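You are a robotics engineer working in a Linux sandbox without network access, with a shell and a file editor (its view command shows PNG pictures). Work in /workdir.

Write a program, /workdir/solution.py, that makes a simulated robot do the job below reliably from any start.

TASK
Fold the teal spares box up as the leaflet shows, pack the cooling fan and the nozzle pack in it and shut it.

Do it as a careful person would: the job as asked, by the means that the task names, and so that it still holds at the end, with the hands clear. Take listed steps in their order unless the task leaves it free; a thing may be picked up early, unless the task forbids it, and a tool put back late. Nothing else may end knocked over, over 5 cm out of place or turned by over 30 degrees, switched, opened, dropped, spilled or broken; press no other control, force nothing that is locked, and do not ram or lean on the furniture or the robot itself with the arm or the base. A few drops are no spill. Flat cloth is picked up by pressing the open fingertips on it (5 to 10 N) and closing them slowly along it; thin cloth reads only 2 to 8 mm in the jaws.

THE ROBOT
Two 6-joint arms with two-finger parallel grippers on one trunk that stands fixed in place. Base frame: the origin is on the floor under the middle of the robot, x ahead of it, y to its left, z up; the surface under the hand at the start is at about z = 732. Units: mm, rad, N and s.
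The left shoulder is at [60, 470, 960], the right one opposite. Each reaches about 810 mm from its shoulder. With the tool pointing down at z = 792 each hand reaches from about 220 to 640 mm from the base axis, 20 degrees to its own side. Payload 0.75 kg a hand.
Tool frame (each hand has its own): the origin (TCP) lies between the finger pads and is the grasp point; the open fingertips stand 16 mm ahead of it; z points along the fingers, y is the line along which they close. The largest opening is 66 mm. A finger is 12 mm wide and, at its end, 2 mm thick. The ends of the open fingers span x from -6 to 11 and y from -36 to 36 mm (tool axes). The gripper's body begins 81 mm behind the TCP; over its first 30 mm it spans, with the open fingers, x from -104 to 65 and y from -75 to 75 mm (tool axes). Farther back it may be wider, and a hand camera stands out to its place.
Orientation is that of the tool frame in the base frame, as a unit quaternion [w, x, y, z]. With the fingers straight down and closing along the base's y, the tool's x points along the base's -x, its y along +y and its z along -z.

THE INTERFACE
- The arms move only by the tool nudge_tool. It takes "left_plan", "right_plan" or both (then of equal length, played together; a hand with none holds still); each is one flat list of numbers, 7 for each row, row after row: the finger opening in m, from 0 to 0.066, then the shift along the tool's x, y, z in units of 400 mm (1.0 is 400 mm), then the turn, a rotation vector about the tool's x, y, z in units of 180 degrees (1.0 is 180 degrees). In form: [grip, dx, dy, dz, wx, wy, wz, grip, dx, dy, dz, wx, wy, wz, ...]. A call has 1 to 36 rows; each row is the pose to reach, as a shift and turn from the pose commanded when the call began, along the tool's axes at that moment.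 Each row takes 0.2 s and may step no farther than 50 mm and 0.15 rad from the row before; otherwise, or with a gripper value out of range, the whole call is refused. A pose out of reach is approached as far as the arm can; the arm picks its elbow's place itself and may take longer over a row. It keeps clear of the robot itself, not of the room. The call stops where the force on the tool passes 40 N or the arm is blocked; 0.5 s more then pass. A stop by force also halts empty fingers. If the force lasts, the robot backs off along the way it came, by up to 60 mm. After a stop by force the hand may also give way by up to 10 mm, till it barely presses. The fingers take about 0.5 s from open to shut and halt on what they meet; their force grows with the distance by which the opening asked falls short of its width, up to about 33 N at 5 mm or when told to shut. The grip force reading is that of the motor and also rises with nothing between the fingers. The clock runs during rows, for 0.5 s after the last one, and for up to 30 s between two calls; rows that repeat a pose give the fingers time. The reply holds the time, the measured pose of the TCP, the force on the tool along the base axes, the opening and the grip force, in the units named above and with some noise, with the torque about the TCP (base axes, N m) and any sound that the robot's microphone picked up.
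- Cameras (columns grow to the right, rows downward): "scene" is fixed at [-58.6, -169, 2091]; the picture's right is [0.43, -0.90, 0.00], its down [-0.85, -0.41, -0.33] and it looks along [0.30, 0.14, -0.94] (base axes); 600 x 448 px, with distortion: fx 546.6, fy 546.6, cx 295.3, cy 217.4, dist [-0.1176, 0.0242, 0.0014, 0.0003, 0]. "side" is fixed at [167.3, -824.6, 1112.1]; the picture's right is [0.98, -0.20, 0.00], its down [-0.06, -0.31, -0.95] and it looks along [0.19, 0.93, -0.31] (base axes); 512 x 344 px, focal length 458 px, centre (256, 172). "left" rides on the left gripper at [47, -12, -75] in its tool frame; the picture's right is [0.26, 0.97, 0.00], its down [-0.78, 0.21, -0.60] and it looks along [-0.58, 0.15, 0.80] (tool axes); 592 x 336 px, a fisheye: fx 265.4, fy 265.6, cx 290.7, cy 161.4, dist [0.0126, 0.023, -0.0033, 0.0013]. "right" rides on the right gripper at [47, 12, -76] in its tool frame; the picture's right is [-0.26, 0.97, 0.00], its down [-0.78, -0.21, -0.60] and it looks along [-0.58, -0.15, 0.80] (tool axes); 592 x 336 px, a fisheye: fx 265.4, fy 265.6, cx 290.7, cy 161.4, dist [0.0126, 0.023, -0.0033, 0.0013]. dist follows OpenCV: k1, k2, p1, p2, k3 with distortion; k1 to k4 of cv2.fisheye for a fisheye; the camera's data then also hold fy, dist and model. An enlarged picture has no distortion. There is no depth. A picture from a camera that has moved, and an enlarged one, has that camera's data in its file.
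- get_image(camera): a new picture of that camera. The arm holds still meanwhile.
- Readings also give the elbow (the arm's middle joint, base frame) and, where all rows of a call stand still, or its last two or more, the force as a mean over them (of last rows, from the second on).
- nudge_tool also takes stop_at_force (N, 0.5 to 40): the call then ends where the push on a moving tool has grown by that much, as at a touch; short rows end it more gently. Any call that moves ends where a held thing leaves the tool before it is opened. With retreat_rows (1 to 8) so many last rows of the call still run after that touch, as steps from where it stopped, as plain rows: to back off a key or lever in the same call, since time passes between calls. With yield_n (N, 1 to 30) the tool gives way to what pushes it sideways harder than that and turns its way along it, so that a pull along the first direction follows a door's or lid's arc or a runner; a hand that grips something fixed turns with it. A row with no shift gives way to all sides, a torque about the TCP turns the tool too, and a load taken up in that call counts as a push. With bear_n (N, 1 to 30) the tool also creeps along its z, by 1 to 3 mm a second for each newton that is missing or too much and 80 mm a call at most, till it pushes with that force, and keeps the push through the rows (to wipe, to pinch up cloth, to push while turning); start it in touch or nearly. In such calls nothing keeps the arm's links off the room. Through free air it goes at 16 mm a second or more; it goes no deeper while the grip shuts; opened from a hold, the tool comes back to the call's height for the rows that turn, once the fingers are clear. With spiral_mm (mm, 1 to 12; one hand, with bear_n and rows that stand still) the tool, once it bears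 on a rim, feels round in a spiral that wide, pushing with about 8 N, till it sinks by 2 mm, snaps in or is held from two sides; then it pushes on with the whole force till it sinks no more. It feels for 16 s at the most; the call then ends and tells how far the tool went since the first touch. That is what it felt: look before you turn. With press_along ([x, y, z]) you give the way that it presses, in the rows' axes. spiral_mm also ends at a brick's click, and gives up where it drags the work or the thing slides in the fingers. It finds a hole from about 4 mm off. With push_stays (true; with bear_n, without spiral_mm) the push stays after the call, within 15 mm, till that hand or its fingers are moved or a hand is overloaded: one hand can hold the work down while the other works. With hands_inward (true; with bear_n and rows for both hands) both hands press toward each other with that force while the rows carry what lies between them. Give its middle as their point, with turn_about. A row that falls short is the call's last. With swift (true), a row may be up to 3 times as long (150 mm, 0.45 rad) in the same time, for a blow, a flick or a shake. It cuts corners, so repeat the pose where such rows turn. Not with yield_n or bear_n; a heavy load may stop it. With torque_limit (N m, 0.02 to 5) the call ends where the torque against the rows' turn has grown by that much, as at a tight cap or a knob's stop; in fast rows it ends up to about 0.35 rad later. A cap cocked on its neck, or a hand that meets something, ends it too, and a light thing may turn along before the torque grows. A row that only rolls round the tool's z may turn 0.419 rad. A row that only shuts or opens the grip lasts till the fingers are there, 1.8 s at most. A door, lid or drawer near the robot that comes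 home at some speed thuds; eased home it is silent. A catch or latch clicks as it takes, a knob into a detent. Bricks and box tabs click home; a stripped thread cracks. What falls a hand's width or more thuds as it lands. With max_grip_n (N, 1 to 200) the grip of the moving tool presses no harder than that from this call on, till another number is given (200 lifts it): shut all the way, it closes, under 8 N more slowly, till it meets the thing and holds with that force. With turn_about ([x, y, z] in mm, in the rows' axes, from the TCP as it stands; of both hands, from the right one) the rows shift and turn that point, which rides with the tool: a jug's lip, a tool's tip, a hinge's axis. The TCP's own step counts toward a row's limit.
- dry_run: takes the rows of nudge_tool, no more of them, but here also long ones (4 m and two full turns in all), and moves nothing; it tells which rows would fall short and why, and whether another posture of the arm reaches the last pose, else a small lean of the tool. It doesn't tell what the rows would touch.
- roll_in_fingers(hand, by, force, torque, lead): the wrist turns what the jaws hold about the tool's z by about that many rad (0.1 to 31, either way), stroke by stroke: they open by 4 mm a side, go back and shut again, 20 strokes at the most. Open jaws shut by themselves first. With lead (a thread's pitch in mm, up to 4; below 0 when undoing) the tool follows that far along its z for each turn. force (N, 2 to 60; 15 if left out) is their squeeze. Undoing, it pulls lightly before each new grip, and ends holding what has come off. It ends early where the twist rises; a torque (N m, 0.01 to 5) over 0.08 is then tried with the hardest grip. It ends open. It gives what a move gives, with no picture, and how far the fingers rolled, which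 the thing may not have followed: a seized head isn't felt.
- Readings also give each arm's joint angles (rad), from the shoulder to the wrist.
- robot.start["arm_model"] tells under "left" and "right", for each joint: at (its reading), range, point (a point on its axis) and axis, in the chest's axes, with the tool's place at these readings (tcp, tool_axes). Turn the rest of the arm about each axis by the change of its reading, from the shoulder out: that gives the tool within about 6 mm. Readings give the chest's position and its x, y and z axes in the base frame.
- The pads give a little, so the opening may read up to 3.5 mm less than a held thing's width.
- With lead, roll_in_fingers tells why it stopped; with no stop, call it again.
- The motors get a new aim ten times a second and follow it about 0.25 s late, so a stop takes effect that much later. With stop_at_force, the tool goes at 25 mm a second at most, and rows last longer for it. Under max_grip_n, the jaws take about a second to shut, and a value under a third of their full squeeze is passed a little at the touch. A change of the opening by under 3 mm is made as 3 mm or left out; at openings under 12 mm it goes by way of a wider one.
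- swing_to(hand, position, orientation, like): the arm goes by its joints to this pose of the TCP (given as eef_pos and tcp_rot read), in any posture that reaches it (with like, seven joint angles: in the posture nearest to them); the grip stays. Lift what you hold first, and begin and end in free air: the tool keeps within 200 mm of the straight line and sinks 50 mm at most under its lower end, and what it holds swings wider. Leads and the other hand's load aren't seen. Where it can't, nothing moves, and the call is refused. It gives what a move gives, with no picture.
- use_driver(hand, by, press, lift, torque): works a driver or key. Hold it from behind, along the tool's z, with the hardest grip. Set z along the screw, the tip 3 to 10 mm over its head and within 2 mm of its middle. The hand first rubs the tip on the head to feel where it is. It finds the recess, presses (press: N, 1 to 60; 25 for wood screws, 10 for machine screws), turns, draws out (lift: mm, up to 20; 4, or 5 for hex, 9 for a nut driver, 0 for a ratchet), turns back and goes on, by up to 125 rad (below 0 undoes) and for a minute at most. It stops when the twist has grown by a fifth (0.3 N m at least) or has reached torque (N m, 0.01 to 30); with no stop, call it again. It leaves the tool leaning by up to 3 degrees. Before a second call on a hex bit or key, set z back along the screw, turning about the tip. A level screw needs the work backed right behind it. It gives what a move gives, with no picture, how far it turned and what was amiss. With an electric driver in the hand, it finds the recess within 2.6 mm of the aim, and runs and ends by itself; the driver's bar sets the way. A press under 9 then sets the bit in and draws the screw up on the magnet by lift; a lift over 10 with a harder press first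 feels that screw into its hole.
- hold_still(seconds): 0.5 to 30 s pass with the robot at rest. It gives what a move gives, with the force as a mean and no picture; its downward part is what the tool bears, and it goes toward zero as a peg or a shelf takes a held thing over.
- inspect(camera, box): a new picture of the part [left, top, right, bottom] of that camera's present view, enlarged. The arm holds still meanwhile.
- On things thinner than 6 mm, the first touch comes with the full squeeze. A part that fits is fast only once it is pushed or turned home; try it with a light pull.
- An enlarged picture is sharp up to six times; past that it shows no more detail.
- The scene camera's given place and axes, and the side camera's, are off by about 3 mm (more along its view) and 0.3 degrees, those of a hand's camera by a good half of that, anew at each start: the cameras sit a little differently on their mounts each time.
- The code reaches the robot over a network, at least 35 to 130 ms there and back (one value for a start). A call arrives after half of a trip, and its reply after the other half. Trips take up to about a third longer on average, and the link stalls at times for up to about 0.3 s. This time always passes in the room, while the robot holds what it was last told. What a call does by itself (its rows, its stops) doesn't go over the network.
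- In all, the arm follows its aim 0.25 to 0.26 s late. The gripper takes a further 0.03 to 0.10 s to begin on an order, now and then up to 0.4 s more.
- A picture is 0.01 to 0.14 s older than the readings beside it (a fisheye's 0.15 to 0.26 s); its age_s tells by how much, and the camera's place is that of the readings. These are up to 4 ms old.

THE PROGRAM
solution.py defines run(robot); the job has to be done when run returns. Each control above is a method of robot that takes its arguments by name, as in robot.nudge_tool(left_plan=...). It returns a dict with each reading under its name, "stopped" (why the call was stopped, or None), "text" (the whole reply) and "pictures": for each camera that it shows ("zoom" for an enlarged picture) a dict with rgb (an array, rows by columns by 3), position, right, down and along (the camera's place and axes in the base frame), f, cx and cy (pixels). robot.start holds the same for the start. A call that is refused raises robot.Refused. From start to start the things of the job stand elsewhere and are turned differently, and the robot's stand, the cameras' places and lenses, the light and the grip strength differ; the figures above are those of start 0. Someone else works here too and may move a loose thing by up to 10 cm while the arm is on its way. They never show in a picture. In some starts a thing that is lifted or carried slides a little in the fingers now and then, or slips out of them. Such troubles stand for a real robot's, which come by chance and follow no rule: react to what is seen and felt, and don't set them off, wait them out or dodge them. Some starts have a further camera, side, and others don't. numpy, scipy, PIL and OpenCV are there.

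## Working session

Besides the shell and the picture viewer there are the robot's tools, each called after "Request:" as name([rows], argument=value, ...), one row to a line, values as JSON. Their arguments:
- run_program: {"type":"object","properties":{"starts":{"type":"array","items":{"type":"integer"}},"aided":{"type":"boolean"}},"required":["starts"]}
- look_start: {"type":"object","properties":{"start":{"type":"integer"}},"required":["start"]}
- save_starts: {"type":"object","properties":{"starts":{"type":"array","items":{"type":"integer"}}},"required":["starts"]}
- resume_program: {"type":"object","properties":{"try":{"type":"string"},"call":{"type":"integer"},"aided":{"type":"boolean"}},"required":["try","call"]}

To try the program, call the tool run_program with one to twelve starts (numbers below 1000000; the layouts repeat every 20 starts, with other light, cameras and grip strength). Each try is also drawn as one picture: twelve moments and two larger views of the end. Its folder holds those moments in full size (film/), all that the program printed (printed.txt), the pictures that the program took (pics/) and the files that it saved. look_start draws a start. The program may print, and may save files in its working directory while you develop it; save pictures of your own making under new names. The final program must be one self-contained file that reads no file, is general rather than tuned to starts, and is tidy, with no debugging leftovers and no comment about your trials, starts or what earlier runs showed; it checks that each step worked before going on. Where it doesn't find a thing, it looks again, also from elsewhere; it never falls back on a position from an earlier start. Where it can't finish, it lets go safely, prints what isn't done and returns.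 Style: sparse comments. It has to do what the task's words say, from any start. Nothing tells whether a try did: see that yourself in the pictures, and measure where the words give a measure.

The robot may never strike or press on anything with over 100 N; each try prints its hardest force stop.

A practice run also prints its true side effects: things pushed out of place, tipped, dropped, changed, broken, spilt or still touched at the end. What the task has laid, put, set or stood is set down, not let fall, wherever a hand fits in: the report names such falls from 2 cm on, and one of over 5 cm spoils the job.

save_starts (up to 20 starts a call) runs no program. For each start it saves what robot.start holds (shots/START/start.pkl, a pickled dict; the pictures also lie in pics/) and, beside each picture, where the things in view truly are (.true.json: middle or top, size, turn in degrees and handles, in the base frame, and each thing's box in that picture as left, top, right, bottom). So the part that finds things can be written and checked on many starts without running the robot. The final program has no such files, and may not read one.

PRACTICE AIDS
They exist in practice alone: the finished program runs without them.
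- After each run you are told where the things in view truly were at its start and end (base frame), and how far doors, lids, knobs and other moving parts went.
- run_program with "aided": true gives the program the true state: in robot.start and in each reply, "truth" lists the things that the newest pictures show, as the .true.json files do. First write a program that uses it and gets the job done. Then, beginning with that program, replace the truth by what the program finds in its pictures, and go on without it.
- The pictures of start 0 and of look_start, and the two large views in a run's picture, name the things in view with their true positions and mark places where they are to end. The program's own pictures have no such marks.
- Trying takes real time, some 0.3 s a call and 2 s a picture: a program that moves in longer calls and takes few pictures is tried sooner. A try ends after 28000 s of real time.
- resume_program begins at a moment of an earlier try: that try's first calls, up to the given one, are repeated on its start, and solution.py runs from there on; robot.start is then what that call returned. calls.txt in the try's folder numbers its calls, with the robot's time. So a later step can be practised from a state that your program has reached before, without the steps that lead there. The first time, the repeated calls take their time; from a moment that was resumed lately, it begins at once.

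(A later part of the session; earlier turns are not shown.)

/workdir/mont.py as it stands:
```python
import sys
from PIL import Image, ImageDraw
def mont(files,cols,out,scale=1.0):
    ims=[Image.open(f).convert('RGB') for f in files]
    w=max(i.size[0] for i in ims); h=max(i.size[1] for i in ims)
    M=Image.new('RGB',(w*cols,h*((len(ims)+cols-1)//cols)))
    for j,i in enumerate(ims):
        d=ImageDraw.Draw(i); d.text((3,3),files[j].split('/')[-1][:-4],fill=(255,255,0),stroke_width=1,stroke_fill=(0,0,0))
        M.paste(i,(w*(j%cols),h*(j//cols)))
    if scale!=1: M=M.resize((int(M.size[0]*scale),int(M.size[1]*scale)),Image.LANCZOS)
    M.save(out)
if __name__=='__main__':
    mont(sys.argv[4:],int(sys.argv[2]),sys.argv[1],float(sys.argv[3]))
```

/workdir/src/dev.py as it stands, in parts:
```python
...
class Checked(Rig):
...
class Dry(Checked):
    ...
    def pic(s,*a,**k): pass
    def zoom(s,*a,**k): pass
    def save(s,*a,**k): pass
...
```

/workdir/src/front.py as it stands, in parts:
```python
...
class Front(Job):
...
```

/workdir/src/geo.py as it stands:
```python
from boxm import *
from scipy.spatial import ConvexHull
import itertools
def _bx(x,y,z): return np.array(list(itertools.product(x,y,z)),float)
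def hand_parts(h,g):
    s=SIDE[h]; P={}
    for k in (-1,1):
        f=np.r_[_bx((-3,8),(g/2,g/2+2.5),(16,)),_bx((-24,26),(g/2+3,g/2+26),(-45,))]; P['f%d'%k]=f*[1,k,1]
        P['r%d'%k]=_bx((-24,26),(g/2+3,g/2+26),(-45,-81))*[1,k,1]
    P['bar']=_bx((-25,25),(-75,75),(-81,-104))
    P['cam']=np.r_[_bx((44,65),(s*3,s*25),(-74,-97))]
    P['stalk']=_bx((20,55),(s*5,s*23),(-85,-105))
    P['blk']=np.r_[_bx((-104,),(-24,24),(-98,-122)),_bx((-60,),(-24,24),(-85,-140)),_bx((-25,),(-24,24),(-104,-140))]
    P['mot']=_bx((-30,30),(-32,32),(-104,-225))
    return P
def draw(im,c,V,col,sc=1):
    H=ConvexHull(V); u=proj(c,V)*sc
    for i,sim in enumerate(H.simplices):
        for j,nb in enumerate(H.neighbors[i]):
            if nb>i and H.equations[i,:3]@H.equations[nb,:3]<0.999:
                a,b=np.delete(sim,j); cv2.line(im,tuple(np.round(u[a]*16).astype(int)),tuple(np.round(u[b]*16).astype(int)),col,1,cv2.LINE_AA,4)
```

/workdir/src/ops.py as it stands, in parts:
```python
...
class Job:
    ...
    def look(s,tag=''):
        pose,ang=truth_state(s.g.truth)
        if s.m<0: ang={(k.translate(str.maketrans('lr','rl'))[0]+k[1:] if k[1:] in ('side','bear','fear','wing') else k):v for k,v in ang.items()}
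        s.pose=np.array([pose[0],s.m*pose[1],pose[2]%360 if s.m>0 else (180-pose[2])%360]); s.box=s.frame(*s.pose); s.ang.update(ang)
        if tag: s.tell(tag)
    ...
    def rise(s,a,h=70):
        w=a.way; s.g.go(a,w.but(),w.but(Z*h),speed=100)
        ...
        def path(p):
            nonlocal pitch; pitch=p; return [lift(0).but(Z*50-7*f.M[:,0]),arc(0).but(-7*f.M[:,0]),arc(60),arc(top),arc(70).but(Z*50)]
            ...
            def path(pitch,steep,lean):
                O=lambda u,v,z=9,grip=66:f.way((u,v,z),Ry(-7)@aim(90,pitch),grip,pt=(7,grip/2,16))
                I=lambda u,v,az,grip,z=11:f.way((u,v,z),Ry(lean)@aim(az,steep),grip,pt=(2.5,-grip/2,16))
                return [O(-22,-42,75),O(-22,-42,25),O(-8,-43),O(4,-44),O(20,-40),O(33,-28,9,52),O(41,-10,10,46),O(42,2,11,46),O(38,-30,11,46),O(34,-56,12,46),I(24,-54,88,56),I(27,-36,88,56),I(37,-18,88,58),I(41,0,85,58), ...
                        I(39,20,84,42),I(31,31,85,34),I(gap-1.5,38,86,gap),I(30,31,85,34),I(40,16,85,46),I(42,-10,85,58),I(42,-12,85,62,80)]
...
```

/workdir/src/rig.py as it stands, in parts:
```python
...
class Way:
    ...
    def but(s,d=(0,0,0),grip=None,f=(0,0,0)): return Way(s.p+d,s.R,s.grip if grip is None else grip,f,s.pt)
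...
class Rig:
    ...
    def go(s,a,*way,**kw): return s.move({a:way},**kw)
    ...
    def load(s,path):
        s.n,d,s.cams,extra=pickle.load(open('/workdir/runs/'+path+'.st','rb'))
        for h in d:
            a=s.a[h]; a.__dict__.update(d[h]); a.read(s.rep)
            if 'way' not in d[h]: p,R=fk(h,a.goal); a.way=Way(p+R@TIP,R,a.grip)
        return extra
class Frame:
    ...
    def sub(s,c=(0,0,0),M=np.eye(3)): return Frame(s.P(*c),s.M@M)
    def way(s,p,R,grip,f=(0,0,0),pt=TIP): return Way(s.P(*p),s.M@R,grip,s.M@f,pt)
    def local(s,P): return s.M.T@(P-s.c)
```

Request:
resume_program(try="025_start12", call=131, aided=true)

```text
start 12: the program ran to its end; ended at 292 s after 14 calls; force stops 0; side effects: spares box left side is still touched; picture: runs/028_start12/film.png
truly, at the start (base frame, mm): teal spares box middle [383.0, 12.0, 733.0], turned 166.0 degrees; cooling fan middle [305.0, 317.0, 742.0], turned -106.0 degrees; teal spares box inside top [382.0, 11.0, 735.0], turned 166.0 degrees; nozzle pack middle [529.0, -314.0, 741.0], turned -128.0 degrees; teal spares box right front ear middle [297.0, 135.0, 733.0], turned to -0.0 degrees (shut 90.0, open 0.0); teal spares box front wall middle [407.0, 108.0, 733.0], turned to -0.0 degrees (shut 90.0, open 0.0); teal spares box wall top middle [414.0, 137.0, 733.0], turned to -0.0 degrees (shut 90.0, open 0.0); teal spares box back wall middle [358.0, -83.0, 733.0], turned to -0.0 degrees (shut 90.0, open 0.0); teal spares box inner wall middle [421.0, 165.0, 733.0], turned to -0.0 degrees (shut 90.0, open 0.0); teal spares box lid middle [336.0, -173.0, 733.0], turned to -0.0 degrees (shut 90.0, open 0.0); teal spares box right side middle [273.0, 40.0, 733.0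], turned to -0.0 degrees (shut 90.0, open 0.0); teal spares box right back ear middle [249.0, -54.0, 733.0], turned to 0.0 degrees (shut 90.0, open 0.0); teal spares box right lid wing middle [236.0, -151.0, 733.0], turned to 0.0 degrees (shut 90.0, open 0.0); teal spares box left back ear middle [468.0, -110.0, 733.0], turned to 0.0 degrees (shut 90.0, open 0.0); teal spares box left lid wing middle [434.0, -201.0, 733.0], turned to 0.0 degrees (shut 90.0, open 0.0); teal spares box lid flap middle [314.0, -259.0, 733.0], turned to 0.0 degrees (shut 90.0, open 0.0)
truly, at the end (base frame, mm): teal spares box middle [408.0, 23.0, 733.0], turned 159.0 degrees; cooling fan middle [305.0, 317.0, 742.0], turned -106.0 degrees; teal spares box inside top [408.0, 22.0, 735.0], turned 159.0 degrees; nozzle pack middle [529.0, -314.0, 741.0], turned -128.0 degrees; teal spares box left side middle [488.0, -8.0, 760.0], turned to 91.4 degrees (shut 90.0, open 0.0); teal spares box inner wall middle [437.0, 96.0, 790.0], turned to 64.2 degrees (shut 90.0, open 0.0); teal spares box left back ear middle [437.0, -59.0, 759.0], turned to 94.4 degrees (shut 90.0, open 0.0); teal spares box wall top middle [447.0, 120.0, 779.0], turned to 46.7 degrees (shut 90.0, open 0.0); teal spares box front wall middle [441.0, 105.0, 754.0], turned to 51.5 degrees (shut 90.0, open 0.0); teal spares box right front ear middle [377.0, 110.0, 763.0], turned to 87.7 degrees (shut 90.0, open 0.0); teal spares box left front ear middle [486.0, 66.0, 759.0], turned to 89.6 degrees (shut 90.0, open 0.0); teal spares box back wall middle [372.0, -68.0, 734.0], turned to 0.1 degrees (shut 90.0, open 0.0); teal spares box right side middle [325.0, 56.0, 760.0], turned to 82.9 degrees (shut 90.0, open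 0.0); teal spares box right back ear middle [328.0, -15.0, 763.0], turned to 95.6 degrees (shut 90.0, open 0.0); teal spares box left lid wing middle [432.0, -195.0, 734.0], turned to 0.5 degrees (shut 90.0, open 0.0); teal spares box lid middle [338.0, -155.0, 734.0], turned to -0.1 degrees (shut 90.0, open 0.0)
truly, parts that move: teal spares box right front ear turns from 90 (shut) to 0 (open) degrees: -0 at the start, -0 to 98.8 on the way, 87.7 at the end; teal spares box front wall turns from 90 (shut) to 0 (open) degrees: -0 at the start, -0 to 90.6 on the way, 51.5 at the end; teal spares box wall top turns from 90 (shut) to 0 (open) degrees: -0 at the start, -0 to 78.3 on the way, 46.7 at the end; teal spares box back wall turns from 90 (shut) to 0 (open) degrees: -0 at the start, -0.2 to 0.1 on the way, 0.1 at the end; teal spares box inner wall turns from 90 (shut) to 0 (open) degrees: -0 at the start, -0 to 110.2 on the way, 64.2 at the end; teal spares box lid turns from 90 (shut) to 0 (open) degrees: -0 at the start, -0.1 to -0 on the way, -0.1 at the end; teal spares box right side turns from 90 (shut) to 0 (open) degrees: -0 at the start, -0 to 88.4 on the way, 82.9 at the end; teal spares box right back ear turns from 90 (shut) to 0 (open) degrees: 0 at the start, 0 to 95.8 on the way, 95.6 at the end
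start 132 [409.3  21.9 158.6]  {'rside': 83, 'lside': 92, 'rbear': 96, 'lbear': 94, 'rfear': 94, 'lfear': 96, 'front': 49, 'top': 47, 'inner': 2} F [ 1 -1 -2] [-5  0 -2] B [0 4 0] [-1  1 12]
over 134 [409.2  21.8 158.6]  {'rfear': 99, 'front': 91, 'top': 65, 'inner': 8} F [ 0 -2  2] [ 6 -5  6] B [0 4 0] [-1  0 10]
down 135 [409.2  21.8 158.7]  {'rside': 87, 'rfear': 93, 'top': 70, 'inner': 57} F [-3  0  5] [ 4 -5  6] B [0 4 0] [-1  0 11]
deep 136 [409.2  21.8 158.6]  {'rfear': 92, 'lfear': 95, 'top': 73, 'inner': 66} F [-2  0  3] [ 2 -2  5] B [0 4 0] [ 0  1 11]
NOTE 137 ['stopped in row 4 (left hand): the held thing left the tool; the commanded pose is now the measured one']
near 138 [409.   20.7 159.3]  {'rfear': 90, 'lfear': 90, 'top': 78, 'inner': 84} F [ 1 -1 -3] [-4  3 -5] B [-1  4  0] [ 0  2 13]
SAVED near 138
pinch 139 [409.9  20.1 159.3]  {'front': 90, 'top': 72, 'inner': 109} F [ 0 -4 -2] [-5  0  0] B [-2  4  0] [-2  1 15]
8.2
roll 140 [409.9  20.1 159.3]  {} F [ 1 -2 -3] [-4  2 -3] B [-2  4  0] [-2  2 15]
8.8
roll 141 [409.7  22.4 158.1] 1 {'top': 68} F [ 1 -3 -2] [-5  3 -2] B [0 3 0] [ 2  4 13]
10.9
back 142 [408.7  22.9 158.4]  {'top': 70} F [ 1 -2 -3] [ 5 -3  4] B [1 3 0] [ 1  5 12]
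8.2
open 144 [408.8  23.  158.4]  {'front': 89, 'top': 68, 'inner': 97} F [ 1  2 -1] [ 0  1 -3] B [1 3 0] [ 1  3 14]
end 145 [408.4  23.1 158.5]  {'rside': 83, 'rfear': 88, 'front': 52, 'top': 47, 'inner': 64} F [ 0 -1 -3] [-2  0 -2] B [1 3 0] [ 1  3 13]
SAVED locked 145
```

```bash
cd /workdir; cat > solution.py <<'EOF'
import sys; sys.path.insert(0,'/workdir/src')
from dev import *; from front import *
def run(robot):
    g=Checked(robot); g.load('028_start12/near'); s=j=Front(g)
    g.zoom('scene',[400,30,732],110); j.look('start'); hold,work=s.B,s.F
    f=s.box.sub((8,0,0),Rz(90)).sub((-71.6,0,1.5))
    both=lambda z,ramp,grip,x=-1.5:f.way((x,0,z),Ry(ramp)@aim(90,62),grip,pt=(5,grip/2,16))
    def L(t): s.look(t); print('   ',work.width,g.rep['left_gripper_force'],[round(s.ang[k],1) for k in ('front','top','inner')])
    g.go(work,both(9,0,14).but(grip=0),hold=6); L('pinch')
    for r in (5,10,15):
        g.go(work,both(9,r,10).but(grip=0),turn=10,hold=4); L('roll')
    g.go(work,both(9,0,10).but(grip=0),turn=10,hold=4); L('back')
    for n in (10,20):
        g.go(work,both(9,0,10).but(grip=0,f=-Z*n),hold=4); L('push')
    for w in (6,9,12):
        g.go(work,both(9,0,10).but(grip=w,f=-Z*15),hold=5); L('loose')
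    g.pic(hold.h,'m3')
    g.go(work,both(9,0,10).but(grip=26),hold=4); L('open')
EOF
```

```text
(no output)
```

Request:
resume_program(try="028_start12", call=138, aided=true)

```text
start 12: the program ran to its end; ended at 301 s after 13 calls; force stops 0; side effects: spares box inner is still touched; spares box left side is still touched; picture: runs/029_start12/film.png
truly, at the start (base frame, mm): teal spares box middle [383.0, 12.0, 733.0], turned 166.0 degrees; cooling fan middle [305.0, 317.0, 742.0], turned -106.0 degrees; teal spares box inside top [382.0, 11.0, 735.0], turned 166.0 degrees; nozzle pack middle [529.0, -314.0, 741.0], turned -128.0 degrees; teal spares box right front ear middle [297.0, 135.0, 733.0], turned to -0.0 degrees (shut 90.0, open 0.0); teal spares box front wall middle [407.0, 108.0, 733.0], turned to -0.0 degrees (shut 90.0, open 0.0); teal spares box wall top middle [414.0, 137.0, 733.0], turned to -0.0 degrees (shut 90.0, open 0.0); teal spares box back wall middle [358.0, -83.0, 733.0], turned to -0.0 degrees (shut 90.0, open 0.0); teal spares box inner wall middle [421.0, 165.0, 733.0], turned to -0.0 degrees (shut 90.0, open 0.0); teal spares box lid middle [336.0, -173.0, 733.0], turned to -0.0 degrees (shut 90.0, open 0.0); teal spares box right side middle [273.0, 40.0, 733.0], turned to -0.0 degrees (shut 90.0, open 0.0); teal spares box right back ear middle [249.0, -54.0, 733.0], turned to 0.0 degrees (shut 90.0, open 0.0); teal spares box right lid wing middle [236.0, -151.0, 733.0], turned to 0.0 degrees (shut 90.0, open 0.0); teal spares box left back ear middle [468.0, -110.0, 733.0], turned to 0.0 degrees (shut 90.0, open 0.0); teal spares box left lid wing middle [434.0, -201.0, 733.0], turned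 to 0.0 degrees (shut 90.0, open 0.0); teal spares box lid flap middle [314.0, -259.0, 733.0], turned to 0.0 degrees (shut 90.0, open 0.0)
truly, at the end (base frame, mm): teal spares box middle [409.0, 23.0, 733.0], turned 159.0 degrees; cooling fan middle [305.0, 317.0, 742.0], turned -106.0 degrees; teal spares box inside top [408.0, 21.0, 735.0], turned 159.0 degrees; nozzle pack middle [529.0, -314.0, 741.0], turned -128.0 degrees; teal spares box inner wall middle [430.0, 78.0, 764.0], turned to 97.7 degrees (shut 90.0, open 0.0); teal spares box front wall middle [434.0, 90.0, 760.0], turned to 88.7 degrees (shut 90.0, open 0.0); teal spares box left side middle [489.0, -8.0, 760.0], turned to 91.6 degrees (shut 90.0, open 0.0); teal spares box wall top middle [433.0, 87.0, 788.0], turned to 67.0 degrees (shut 90.0, open 0.0); teal spares box right front ear middle [379.0, 107.0, 761.0], turned to 89.5 degrees (shut 90.0, open 0.0); teal spares box left back ear middle [438.0, -59.0, 759.0], turned to 94.4 degrees (shut 90.0, open 0.0); teal spares box left front ear middle [486.0, 66.0, 759.0], turned to 89.6 degrees (shut 90.0, open 0.0); teal spares box right side middle [327.0, 54.0, 760.0], turned to 88.2 degrees (shut 90.0, open 0.0); teal spares box back wall middle [373.0, -69.0, 734.0], turned to 0.1 degrees (shut 90.0, open 0.0); teal spares box right back ear middle [331.0, -18.0, 761.0], turned to 95.5 degrees (shut 90.0, open 0.0); teal spares box left lid wing middle [434.0, -195.0, 734.0], turned to 0.3 degrees (shut 90.0, open 0.0); teal spares box lid middle [340.0, -156.0, 734.0], turned to -0.1 degrees (shut 90.0, open 0.0)
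truly, parts that move: teal spares box right front ear turns from 90 (shut) to 0 (open) degrees: -0 at the start, -0 to 98.8 on the way, 89.5 at the end; teal spares box front wall turns from 90 (shut) to 0 (open) degrees: -0 at the start, -0 to 90.6 on the way, 88.7 at the end; teal spares box wall top turns from 90 (shut) to 0 (open) degrees: -0 at the start, -0 to 78.3 on the way, 67 at the end; teal spares box back wall turns from 90 (shut) to 0 (open) degrees: -0 at the start, -0 to 0.5 on the way, 0.1 at the end; teal spares box inner wall turns from 90 (shut) to 0 (open) degrees: -0 at the start, -0 to 110.3 on the way, 97.7 at the end; teal spares box lid turns from 90 (shut) to 0 (open) degrees: -0 at the start, -0.1 to -0 on the way, -0.1 at the end; teal spares box right side turns from 90 (shut) to 0 (open) degrees: -0 at the start, -0 to 88.6 on the way, 88.2 at the end; teal spares box right back ear turns from 90 (shut) to 0 (open) degrees: 0 at the start, 0 to 95.8 on the way, 95.5 at the end
start 139 [409.1  20.7 159.3]  {'rside': 88, 'lside': 91, 'rbear': 96, 'lbear': 94, 'rfear': 90, 'lfear': 90, 'front': 89, 'top': 78, 'inner': 84} F [ 1 -1 -3] [-5  2 -4] B [-1  4  0] [-1  2 14]
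pinch 140 [409.8  19.8 159.6]  {'front': 90, 'top': 71, 'inner': 109} F [ 0 -3 -2] [-5  3 -1] B [-2  4  0] [ 0  2 14]
    8.2 27.1 [90.0, 71.0, 109.1]
roll 141 [409.7  19.9 159.6]  {'top': 73, 'inner': 107} F [ 0 -1 -2] [ 6 -4  4] B [-2  4  0] [-1  1 14]
    8.8 27.3 [90.4, 73.4, 106.8]
roll 142 [409.8  19.8 159.6]  {'top': 75, 'inner': 106} F [ 0 -1 -2] [ 6 -6  5] B [-2  4  0] [-1  4 15]
    10.5 27.0 [90.5, 74.7, 105.6]
roll 143 [410.   19.8 159.6]  {'top': 76, 'inner': 104} F [ 0 -3 -1] [ 6 -7  4] B [-2  4  0] [ 0  6 16]
    14.6 26.6 [90.5, 75.9, 104.4]
back 144 [409.1  20.3 159.6]  {'top': 70, 'inner': 110} F [ 1 -1 -2] [-8  4 -1] B [-1  4  0] [ 1  4 12]
    8.2 27.2 [90.0, 69.8, 110.3]
push 145 [409.   20.6 159.6]  {} F [ 1 -1 -3] [-3  3 11] B [-1  3  0] [ 0  3 12]
    8.2 27.7 [90.0, 69.8, 110.3]
push 146 [408.4  20.8 159.7]  {} F [ 2 -1 -3] [-12   7  16] B [0 3 0] [-1  0 13]
    8.2 27.1 [90.0, 70.2, 109.9]
loose 147 [408.3  21.  159.7]  {} F [ 2 -1 -3] [-7  4  0] B [0 3 0] [ 0  1 13]
    8.8 12.1 [90.0, 70.4, 109.7]
loose 148 [408.3  22.2 159.3]  {'top': 69} F [ 5 -2 -4] [-4  3  0] B [1 3 0] [ 0  2 13]
    9.9 5.8 [89.9, 69.3, 109.4]
loose 149 [408.3  22.1 159.3]  {} F [ 5 -2 -5] [-2  3 -2] B [1 2 0] [ 0  2 12]
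    12.9 1.1 [89.8, 68.9, 108.8]
open 151 [408.6  22.6 159.1]  {'front': 89, 'top': 67, 'inner': 98} F [0 1 0] [ 0  1 -2] B [1 2 0] [ 0  0 13]
    26.5 0.6 [88.7, 67.0, 97.8]
```

```bash
cd /workdir; cat > solution.py <<'EOF'
import sys; sys.path.insert(0,'/workdir/src')
from dev import *; from front import *
def run(robot):
    g=Checked(robot); g.load('028_start12/near'); s=j=Front(g)
    g.zoom('scene',[400,30,732],110); j.look('start'); hold,work=s.B,s.F
    f=s.box.sub((8,0,0),Rz(90)).sub((-71.6,0,1.5))
    both=lambda z,ramp,grip,x=-1.5:f.way((x,0,z),Ry(ramp)@aim(90,62),grip,pt=(5,grip/2,16))
    def L(t): s.look(t); print('   ',work.width,g.rep['left_gripper_force'],[round(s.ang[k],1) for k in ('front','top','inner')])
    g.go(work,both(11,0,14).but(grip=0),hold=6); L('pinch')
    g.go(hold,hold.way.but(grip=30),hold=3); s.rise(hold,60); L('free')
    top=lambda z,n=0:s.box.way((-58,-74,z),aim(-90,42),8,(0,0,-n),HEEL)
    g.go(hold,top(85),top(66)); g.pic(hold.h,'m1'); g.save('pinched')
    g.go(work,both(11,0,10).but(grip=7),hold=4); L('light')
    for n in (0,8,16,24):
        g.go(hold,top(54,n),speed=30,hold=4); L('press')
    g.pic(hold.h,'m2')
    for w in (10,13):
        g.go(work,both(11,0,10).but(grip=w),hold=5); L('loose')
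    g.go(work,both(11,0,10).but(grip=26),hold=4); L('open')
    g.go(hold,top(80)); L('end'); g.pic(hold.h,'m3')
EOF
```

```text
(no output)
```

Request:
resume_program(try="028_start12", call=138, aided=true)

```text
start 12: the program ran to its end; ended at 303 s after 17 calls; force stops 0; side effects: spares box front is still touched; spares box inner is still touched; picture: runs/030_start12/film.png
truly, at the start (base frame, mm): teal spares box middle [383.0, 12.0, 733.0], turned 166.0 degrees; cooling fan middle [305.0, 317.0, 742.0], turned -106.0 degrees; teal spares box inside top [382.0, 11.0, 735.0], turned 166.0 degrees; nozzle pack middle [529.0, -314.0, 741.0], turned -128.0 degrees; teal spares box right front ear middle [297.0, 135.0, 733.0], turned to -0.0 degrees (shut 90.0, open 0.0); teal spares box front wall middle [407.0, 108.0, 733.0], turned to -0.0 degrees (shut 90.0, open 0.0); teal spares box wall top middle [414.0, 137.0, 733.0], turned to -0.0 degrees (shut 90.0, open 0.0); teal spares box back wall middle [358.0, -83.0, 733.0], turned to -0.0 degrees (shut 90.0, open 0.0); teal spares box inner wall middle [421.0, 165.0, 733.0], turned to -0.0 degrees (shut 90.0, open 0.0); teal spares box lid middle [336.0, -173.0, 733.0], turned to -0.0 degrees (shut 90.0, open 0.0); teal spares box right side middle [273.0, 40.0, 733.0], turned to -0.0 degrees (shut 90.0, open 0.0); teal spares box right back ear middle [249.0, -54.0, 733.0], turned to 0.0 degrees (shut 90.0, open 0.0); teal spares box right lid wing middle [236.0, -151.0, 733.0], turned to 0.0 degrees (shut 90.0, open 0.0); teal spares box left back ear middle [468.0, -110.0, 733.0], turned to 0.0 degrees (shut 90.0, open 0.0); teal spares box left lid wing middle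 [434.0, -201.0, 733.0], turned to 0.0 degrees (shut 90.0, open 0.0); teal spares box lid flap middle [314.0, -259.0, 733.0], turned to 0.0 degrees (shut 90.0, open 0.0)
truly, at the end (base frame, mm): teal spares box middle [400.0, 29.0, 733.0], turned 152.0 degrees; cooling fan middle [305.0, 317.0, 742.0], turned -106.0 degrees; teal spares box inside top [399.0, 28.0, 735.0], turned 152.0 degrees; nozzle pack middle [529.0, -314.0, 741.0], turned -128.0 degrees; teal spares box inner wall middle [427.0, 80.0, 765.0], turned to 95.9 degrees (shut 90.0, open 0.0); teal spares box front wall middle [434.0, 93.0, 760.0], turned to 88.6 degrees (shut 90.0, open 0.0); teal spares box wall top middle [433.0, 91.0, 788.0], turned to 64.9 degrees (shut 90.0, open 0.0); teal spares box right front ear middle [381.0, 117.0, 761.0], turned to 89.5 degrees (shut 90.0, open 0.0); teal spares box left front ear middle [484.0, 63.0, 761.0], turned to 89.5 degrees (shut 90.0, open 0.0); teal spares box left side middle [478.0, -11.0, 760.0], turned to 88.0 degrees (shut 90.0, open 0.0); teal spares box right side middle [323.0, 70.0, 760.0], turned to 88.0 degrees (shut 90.0, open 0.0); teal spares box right back ear middle [318.0, -2.0, 761.0], turned to 95.6 degrees (shut 90.0, open 0.0); teal spares box left back ear middle [421.0, -56.0, 761.0], turned to 94.3 degrees (shut 90.0, open 0.0); teal spares box back wall middle [355.0, -58.0, 733.0], turned to 0.0 degrees (shut 90.0, open 0.0); teal spares box lid middle [311.0, -140.0, 734.0], turned to 0.0 degrees (shut 90.0, open 0.0); spares box leaflet middle [738.0, 115.0, 865.0], turned -88.0 degrees
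truly, parts that move: teal spares box right front ear turns from 90 (shut) to 0 (open) degrees: -0 at the start, -0 to 90 on the way, 89.5 at the end; teal spares box front wall turns from 90 (shut) to 0 (open) degrees: -0 at the start, -0 to 90.4 on the way, 88.6 at the end; teal spares box wall top turns from 90 (shut) to 0 (open) degrees: -0 at the start, -0 to 78.3 on the way, 64.9 at the end; teal spares box back wall turns from 90 (shut) to 0 (open) degrees: -0 at the start, -0 to 0.2 on the way, 0 at the end; teal spares box inner wall turns from 90 (shut) to 0 (open) degrees: -0 at the start, -0 to 112.5 on the way, 95.9 at the end; teal spares box lid turns from 90 (shut) to 0 (open) degrees: -0 at the start, -0.1 to 0.1 on the way, 0 at the end; teal spares box right side turns from 90 (shut) to 0 (open) degrees: -0 at the start, -0 to 88.3 on the way, 88 at the end; teal spares box right back ear turns from 90 (shut) to 0 (open) degrees: 0 at the start, 0 to 95.7 on the way, 95.6 at the end
start 139 [409.1  20.8 159.3]  {'rside': 88, 'lside': 91, 'rbear': 96, 'lbear': 94, 'rfear': 90, 'front': 89, 'top': 78, 'inner': 84} F [ 1 -1 -3] [-5  2 -4] B [-1  4  0] [-1  2 14]
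pinch 140 [409.2  20.  159.6]  {'front': 90, 'top': 69, 'inner': 111} F [ 1 -3 -4] [-6  3 -4] B [-1  4  0] [-1  2 15]
    8.2 21.7 [90.0, 69.4, 110.7]
free 142 [409.   20.1 159.4]  {} F [ 1 -3 -3] [-2  2  0] B [ 1  2 -6] [ 0  0 -3]
    8.2 21.0 [90.0, 69.4, 110.7]
TIGHT run:12 {'hands': '1 blk-r1'}
SAVED pinched 144
TIGHT run:13 {'hands': '7 blk-blk'}
light 145 [408.8  20.5 159.3]  {'lfear': 90} F [ 1 -1 -3] [-4  2  0] B [-1  1 -3] [1 4 1]
    8.8 6.8 [90.0, 69.3, 110.7]
TIGHT run:15 {'hands': '3 blk-blk'}
press 146 [408.6  20.8 159.2] 1 {} F [ 1 -1 -3] [-2  2 -1] B [-1  0  2] [2 4 3]
    8.8 7.2 [90.0, 69.3, 110.7]
TIGHT run:15 {'hands': '3 blk-blk'}
press 147 [407.9  20.7 158.9] 1 {} F [ 2 -1 -3] [-3  3 -7] B [-1  0  2] [-2 -5 13]
    8.8 6.4 [90.0, 69.2, 110.8]
TIGHT run:15 {'hands': '2 blk-blk'}
press 148 [405.8  19.3 158.8] 1 {} F [ 3  1 -3] [-3  4 -8] B [0 2 2] [ -4 -12  17]
    8.8 7.0 [90.1, 68.8, 111.2]
TIGHT run:15 {'hands': '2 blk-blk'}
press 149 [402.1  17.6 158. ]  {} F [ 5  4 -3] [ -2   5 -10] B [1 3 1] [ -6 -15  22]
    8.8 9.2 [90.2, 68.1, 111.9]
TIGHT run:18 {'hands': '2 blk-blk'}
loose 151 [401.8  17.6 157.9]  {} F [ 2  3 -1] [ 2  3 -3] B [1 4 1] [ -6 -14  23]
    10.5 1.1 [90.3, 67.4, 112.5]
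TIGHT run:18 {'hands': '2 blk-blk'}
loose 152 [401.7  17.6 158. ]  {'inner': 111} F [ 1  3 -1] [-3  4 -3] B [1 4 1] [ -6 -14  23]
    13.9 1.4 [90.3, 67.2, 111.0]
TIGHT run:19 {'hands': '2 blk-blk'}
open 153 [401.4  17.4 157.9]  {'inner': 106} F [ 1  2 -1] [-3  3 -4] B [2 4 1] [ -4 -11  22]
    26.2 0.3 [90.4, 66.7, 105.5]
TIGHT run:20 {'hands': '3 blk-blk'}
end 154 [400.3  29.2 152.2]  {'lside': 88, 'front': 89, 'top': 65, 'inner': 96} F [ 1  1 -1] [-4  2  0] B [ 0  2 -7] [-2 -6 -2]
    26.2 1.2 [88.6, 64.9, 95.9]
```

```bash
cd /workdir/runs/030_start12; python3 ../../mont.py ../../v/a.png 2 1 m1.png m2.png m3.png ../029_start12/m3.png; python3 - <<'EOF'
import pickle
p,h,tr=pickle.load(open('m1.pkl','rb'))
for t in tr:
    if 'inner' in t['name'] or 'top' in t['name'] or 'front wall' in t['name'] or t['name']=='teal spares box' or 'inside' in t['name']: print(t)
EOF
```

```text
{'name': 'teal spares box', 'centre': [409.0, 20.0, 735.0], 'size': [173.0, 143.0, 3.0], 'yaw': 159.0, 'tilt': 0, 'foot_top_z': [733.0, 736.0]}
{'name': 'teal spares box inside', 'top': [408.0, 19.0, 736.0], 'size': [146.0, 106.0], 'yaw': 159.0}
{'name': 'teal spares box front wall', 'centre': [434.0, 87.0, 761.0], 'moves': 'turns', 'axis': [0.94, -0.35, 0.0], 'pivot': [434.0, 87.0, 735.0], 'now': 90.0, 'shut_open': [90.0, 0.0]}
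{'name': 'teal spares box inner wall', 'centre': [432.0, 81.0, 764.0], 'handles': [[432.0, 81.0, 746.0]], 'moves': 'turns', 'axis': [0.94, -0.35, 0.0], 'pivot': [432.0, 81.0, 790.0], 'now': 110.7, 'shut_open': [90.0, 0.0]}
{'name': 'teal spares box wall top', 'centre': [433.0, 84.0, 789.0], 'moves': 'turns', 'axis': [0.94, -0.35, 0.0], 'pivot': [434.0, 87.0, 788.0], 'now': 69.3, 'shut_open': [90.0, 0.0]}
```

View /workdir/v/a.png

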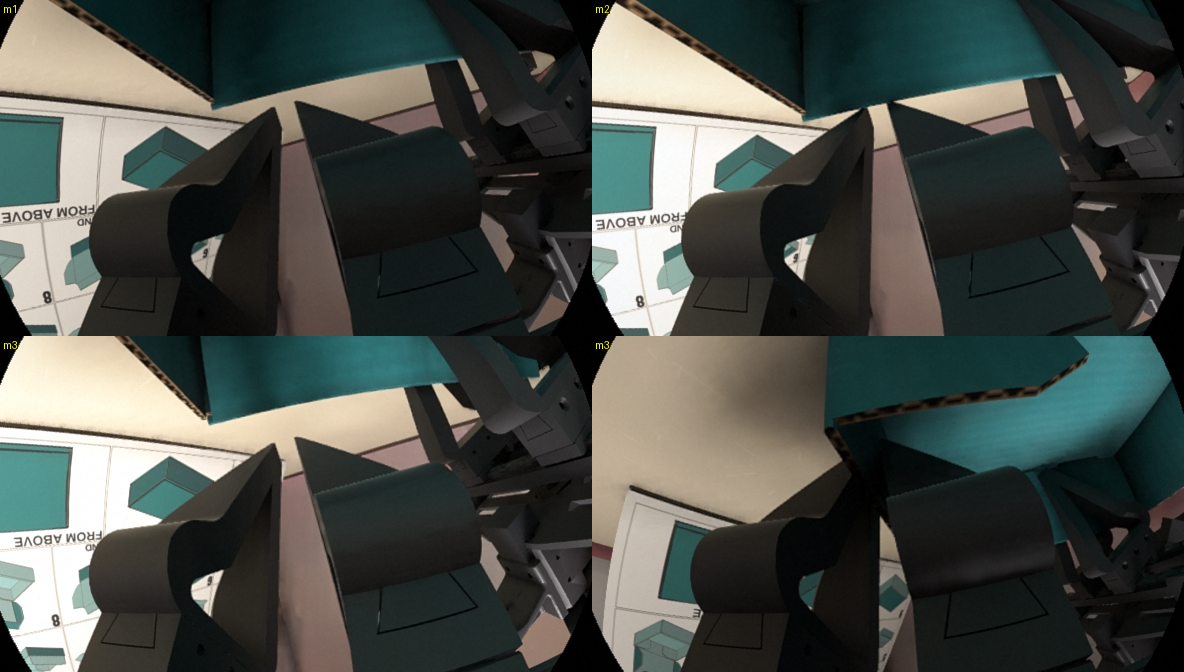

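View /workdir/v/leaf.png

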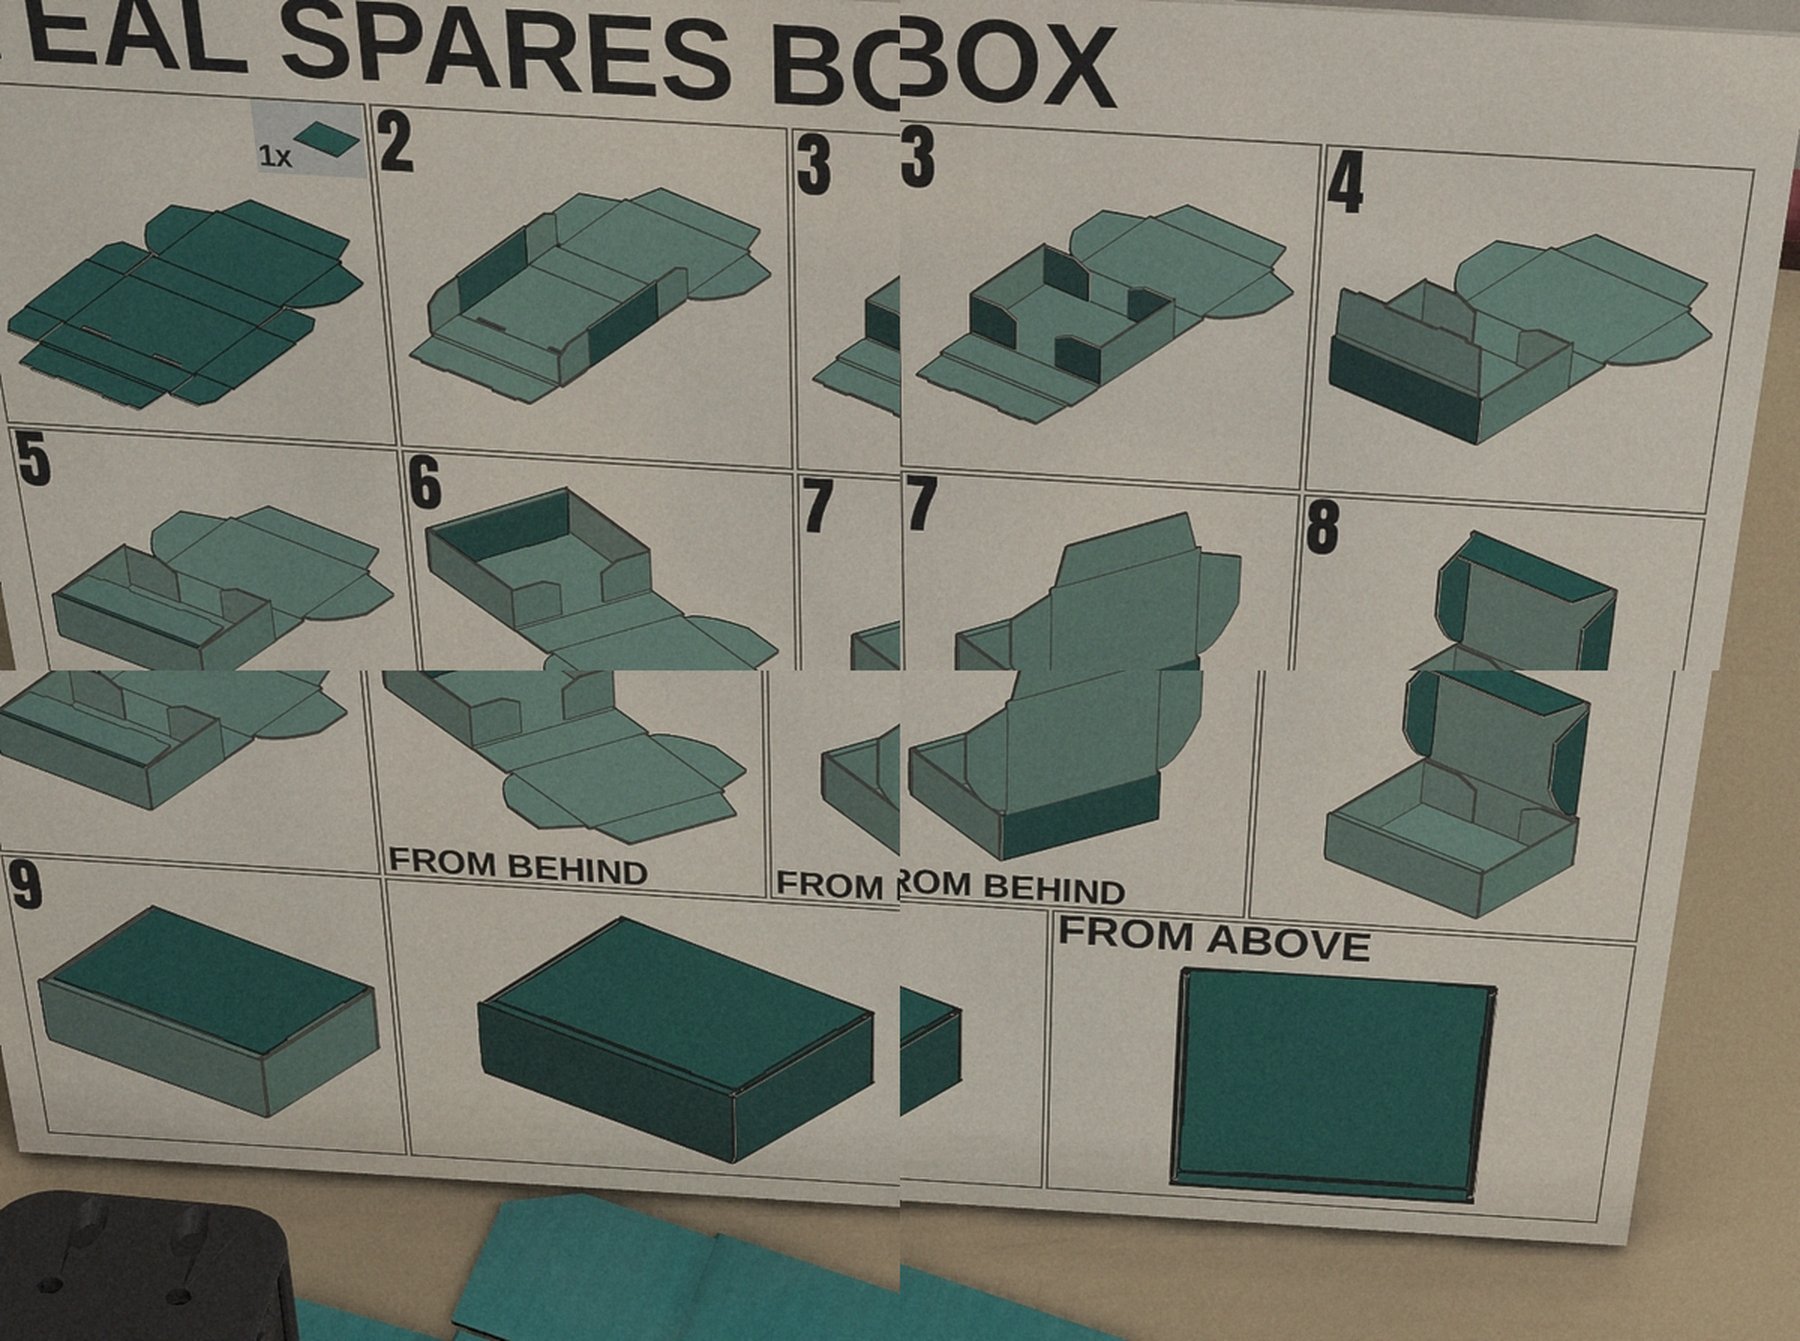

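```bash
cd /workdir; cat > solution.py <<'EOF'
import sys; sys.path.insert(0,'/workdir/src')
from dev import *; from front import *
def run(robot):
    g=Checked(robot); g.load('025_start12/raised'); s=j=Front(g)
    g.zoom('scene',[400,30,732],110); j.look('start'); hold,work=s.B,s.F
    f=s.box.sub((8,0,0),Rz(90)).sub((-71.6,0,1.5))
    lead=lambda x,z,ramp,grip=44,push=(0,0,0):f.way((x,0,z),Ry(ramp)@aim(90,62-ramp/3),grip,push,(5,-grip/2-1,16))
    both=lambda z,ramp,grip,x=-1.5:f.way((x,0,z),Ry(ramp)@aim(90,62-ramp/3),grip,pt=(5,grip/2,16))
    def L(t): s.look(); print(t,g.n,work.width,g.rep['left_gripper_force'],[round(s.ang[k],1) for k in ('front','top','inner')],f.local(work.tip),f.M.T@work.force)
    g.go(work,lead(-60,110,-25),lead(-50,76,-25),speed=150,turn=45)
    g.go(work,lead(-20,76,-25),lead(5,76,-25),lead(22,72,-22),lead(30,62,-20),speed=50)
    g.go(work,both(38,-16,42),both(24,-10,42),speed=40); L('down')
    g.go(work,both(14,-4,35),speed=20); L('a')
    g.go(work,both(6,0,30),speed=20); L('b'); g.save('b')
    g.go(work,both(5,0,24),speed=15,hold=3); L('c'); g.save('c')
    for w in (20,16,12,0):
        g.go(work,both(5,0,max(w,10)).but(grip=w),speed=15,hold=5); L('pinch')
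    g.pic(hold.h,'m2')
    g.go(work,both(5,0,10).but(grip=26),hold=4); L('open')
EOF
```

```text
(no output)
```

Request:
resume_program(try="025_start12", call=131, aided=true)

```text
start 12: the program ran to its end; ended at 289 s after 14 calls; force stops 0; side effects: spares box is still touched; spares box left side is still touched; picture: runs/031_start12/film.png
truly, at the start (base frame, mm): teal spares box middle [383.0, 12.0, 733.0], turned 166.0 degrees; cooling fan middle [305.0, 317.0, 742.0], turned -106.0 degrees; teal spares box inside top [382.0, 11.0, 735.0], turned 166.0 degrees; nozzle pack middle [529.0, -314.0, 741.0], turned -128.0 degrees; teal spares box right front ear middle [297.0, 135.0, 733.0], turned to -0.0 degrees (shut 90.0, open 0.0); teal spares box front wall middle [407.0, 108.0, 733.0], turned to -0.0 degrees (shut 90.0, open 0.0); teal spares box wall top middle [414.0, 137.0, 733.0], turned to -0.0 degrees (shut 90.0, open 0.0); teal spares box back wall middle [358.0, -83.0, 733.0], turned to -0.0 degrees (shut 90.0, open 0.0); teal spares box inner wall middle [421.0, 165.0, 733.0], turned to -0.0 degrees (shut 90.0, open 0.0); teal spares box lid middle [336.0, -173.0, 733.0], turned to -0.0 degrees (shut 90.0, open 0.0); teal spares box right side middle [273.0, 40.0, 733.0], turned to -0.0 degrees (shut 90.0, open 0.0); teal spares box right back ear middle [249.0, -54.0, 733.0], turned to 0.0 degrees (shut 90.0, open 0.0); teal spares box right lid wing middle [236.0, -151.0, 733.0], turned to 0.0 degrees (shut 90.0, open 0.0); teal spares box left back ear middle [468.0, -110.0, 733.0], turned to 0.0 degrees (shut 90.0, open 0.0); teal spares box left lid wing middle [434.0, -201.0, 733.0], turned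 to 0.0 degrees (shut 90.0, open 0.0); teal spares box lid flap middle [314.0, -259.0, 733.0], turned to 0.0 degrees (shut 90.0, open 0.0)
truly, at the end (base frame, mm): teal spares box middle [409.0, 23.0, 733.0], turned 159.0 degrees; cooling fan middle [305.0, 317.0, 742.0], turned -106.0 degrees; teal spares box inside top [408.0, 21.0, 735.0], turned 159.0 degrees; nozzle pack middle [529.0, -314.0, 741.0], turned -128.0 degrees; teal spares box front wall middle [435.0, 89.0, 760.0], turned to 89.6 degrees (shut 90.0, open 0.0); teal spares box inner wall middle [432.0, 82.0, 763.0], turned to 105.7 degrees (shut 90.0, open 0.0); teal spares box left side middle [489.0, -8.0, 760.0], turned to 91.6 degrees (shut 90.0, open 0.0); teal spares box wall top middle [434.0, 87.0, 788.0], turned to 69.8 degrees (shut 90.0, open 0.0); teal spares box right front ear middle [380.0, 107.0, 761.0], turned to 89.6 degrees (shut 90.0, open 0.0); teal spares box left back ear middle [438.0, -59.0, 759.0], turned to 94.4 degrees (shut 90.0, open 0.0); teal spares box left front ear middle [486.0, 66.0, 759.0], turned to 89.6 degrees (shut 90.0, open 0.0); teal spares box right side middle [327.0, 54.0, 760.0], turned to 88.3 degrees (shut 90.0, open 0.0); teal spares box back wall middle [373.0, -69.0, 733.0], turned to 0.1 degrees (shut 90.0, open 0.0); teal spares box right back ear middle [331.0, -17.0, 761.0], turned to 95.6 degrees (shut 90.0, open 0.0); teal spares box left lid wing middle [434.0, -196.0, 734.0], turned to 0.3 degrees (shut 90.0, open 0.0); teal spares box lid middle [340.0, -156.0, 734.0], turned to -0.1 degrees (shut 90.0, open 0.0)
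truly, parts that move: teal spares box right front ear turns from 90 (shut) to 0 (open) degrees: -0 at the start, -0 to 98.8 on the way, 89.6 at the end; teal spares box front wall turns from 90 (shut) to 0 (open) degrees: -0 at the start, -0 to 90.6 on the way, 89.6 at the end; teal spares box wall top turns from 90 (shut) to 0 (open) degrees: -0 at the start, -0 to 96.5 on the way, 69.8 at the end; teal spares box back wall turns from 90 (shut) to 0 (open) degrees: -0 at the start, -0 to 0.1 on the way, 0.1 at the end; teal spares box inner wall turns from 90 (shut) to 0 (open) degrees: -0 at the start, -0 to 109.6 on the way, 105.7 at the end; teal spares box lid turns from 90 (shut) to 0 (open) degrees: -0 at the start, -0.1 to -0 on the way, -0.1 at the end; teal spares box right side turns from 90 (shut) to 0 (open) degrees: -0 at the start, -0 to 90 on the way, 88.3 at the end; teal spares box right back ear turns from 90 (shut) to 0 (open) degrees: 0 at the start, 0 to 95.8 on the way, 95.6 at the end
start 132 [409.3  21.9 158.6]  {'rside': 83, 'lside': 92, 'rbear': 96, 'lbear': 94, 'rfear': 94, 'lfear': 96, 'front': 49, 'top': 47, 'inner': 2} F [ 1 -1 -2] [-5  0 -2] B [0 4 0] [-1  1 12]
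down 135 41.8 2.4 [89.8, 70.6, 50.0] [18.   6.1 34.3] [-3.2 -2.6  5.8]
NOTE 136 ['stopped in row 5 (left hand): the held thing left the tool; the commanded pose is now the measured one']
a 137 34.0 1.8 [89.9, 84.8, 58.7] [14.9  6.6 20.5] [-2.1 -0.8  5.8]
b 138 28.6 1.9 [88.8, 96.5, 61.2] [12.   5.1  8.6] [-2.2 -2.   4.6]
SAVED b 138
c 139 25.8 9.1 [88.9, 96.2, 63.9] [10.9  5.2  7.7] [0.5 2.1 9. ]
SAVED c 139
pinch 140 21.8 10.1 [88.8, 85.7, 79.0] [9.  4.6 8. ] [ 5.3  7.3 -2.7]
pinch 141 18.0 10.2 [88.9, 77.9, 91.0] [6.8 4.  8.7] [ 3.   4.7 -2.3]
pinch 142 13.6 8.7 [89.5, 71.0, 103.1] [5.1 4.1 8.1] [ 1.9 -1.7 11.3]
pinch 143 8.5 21.2 [89.9, 70.5, 109.6] [2.7 4.4 7.5] [ 0.5  0.2 11.6]
open 145 26.2 0.4 [89.6, 69.8, 105.7] [3.1 0.5 2.6] [-0.6 -1.1  4.9]
```

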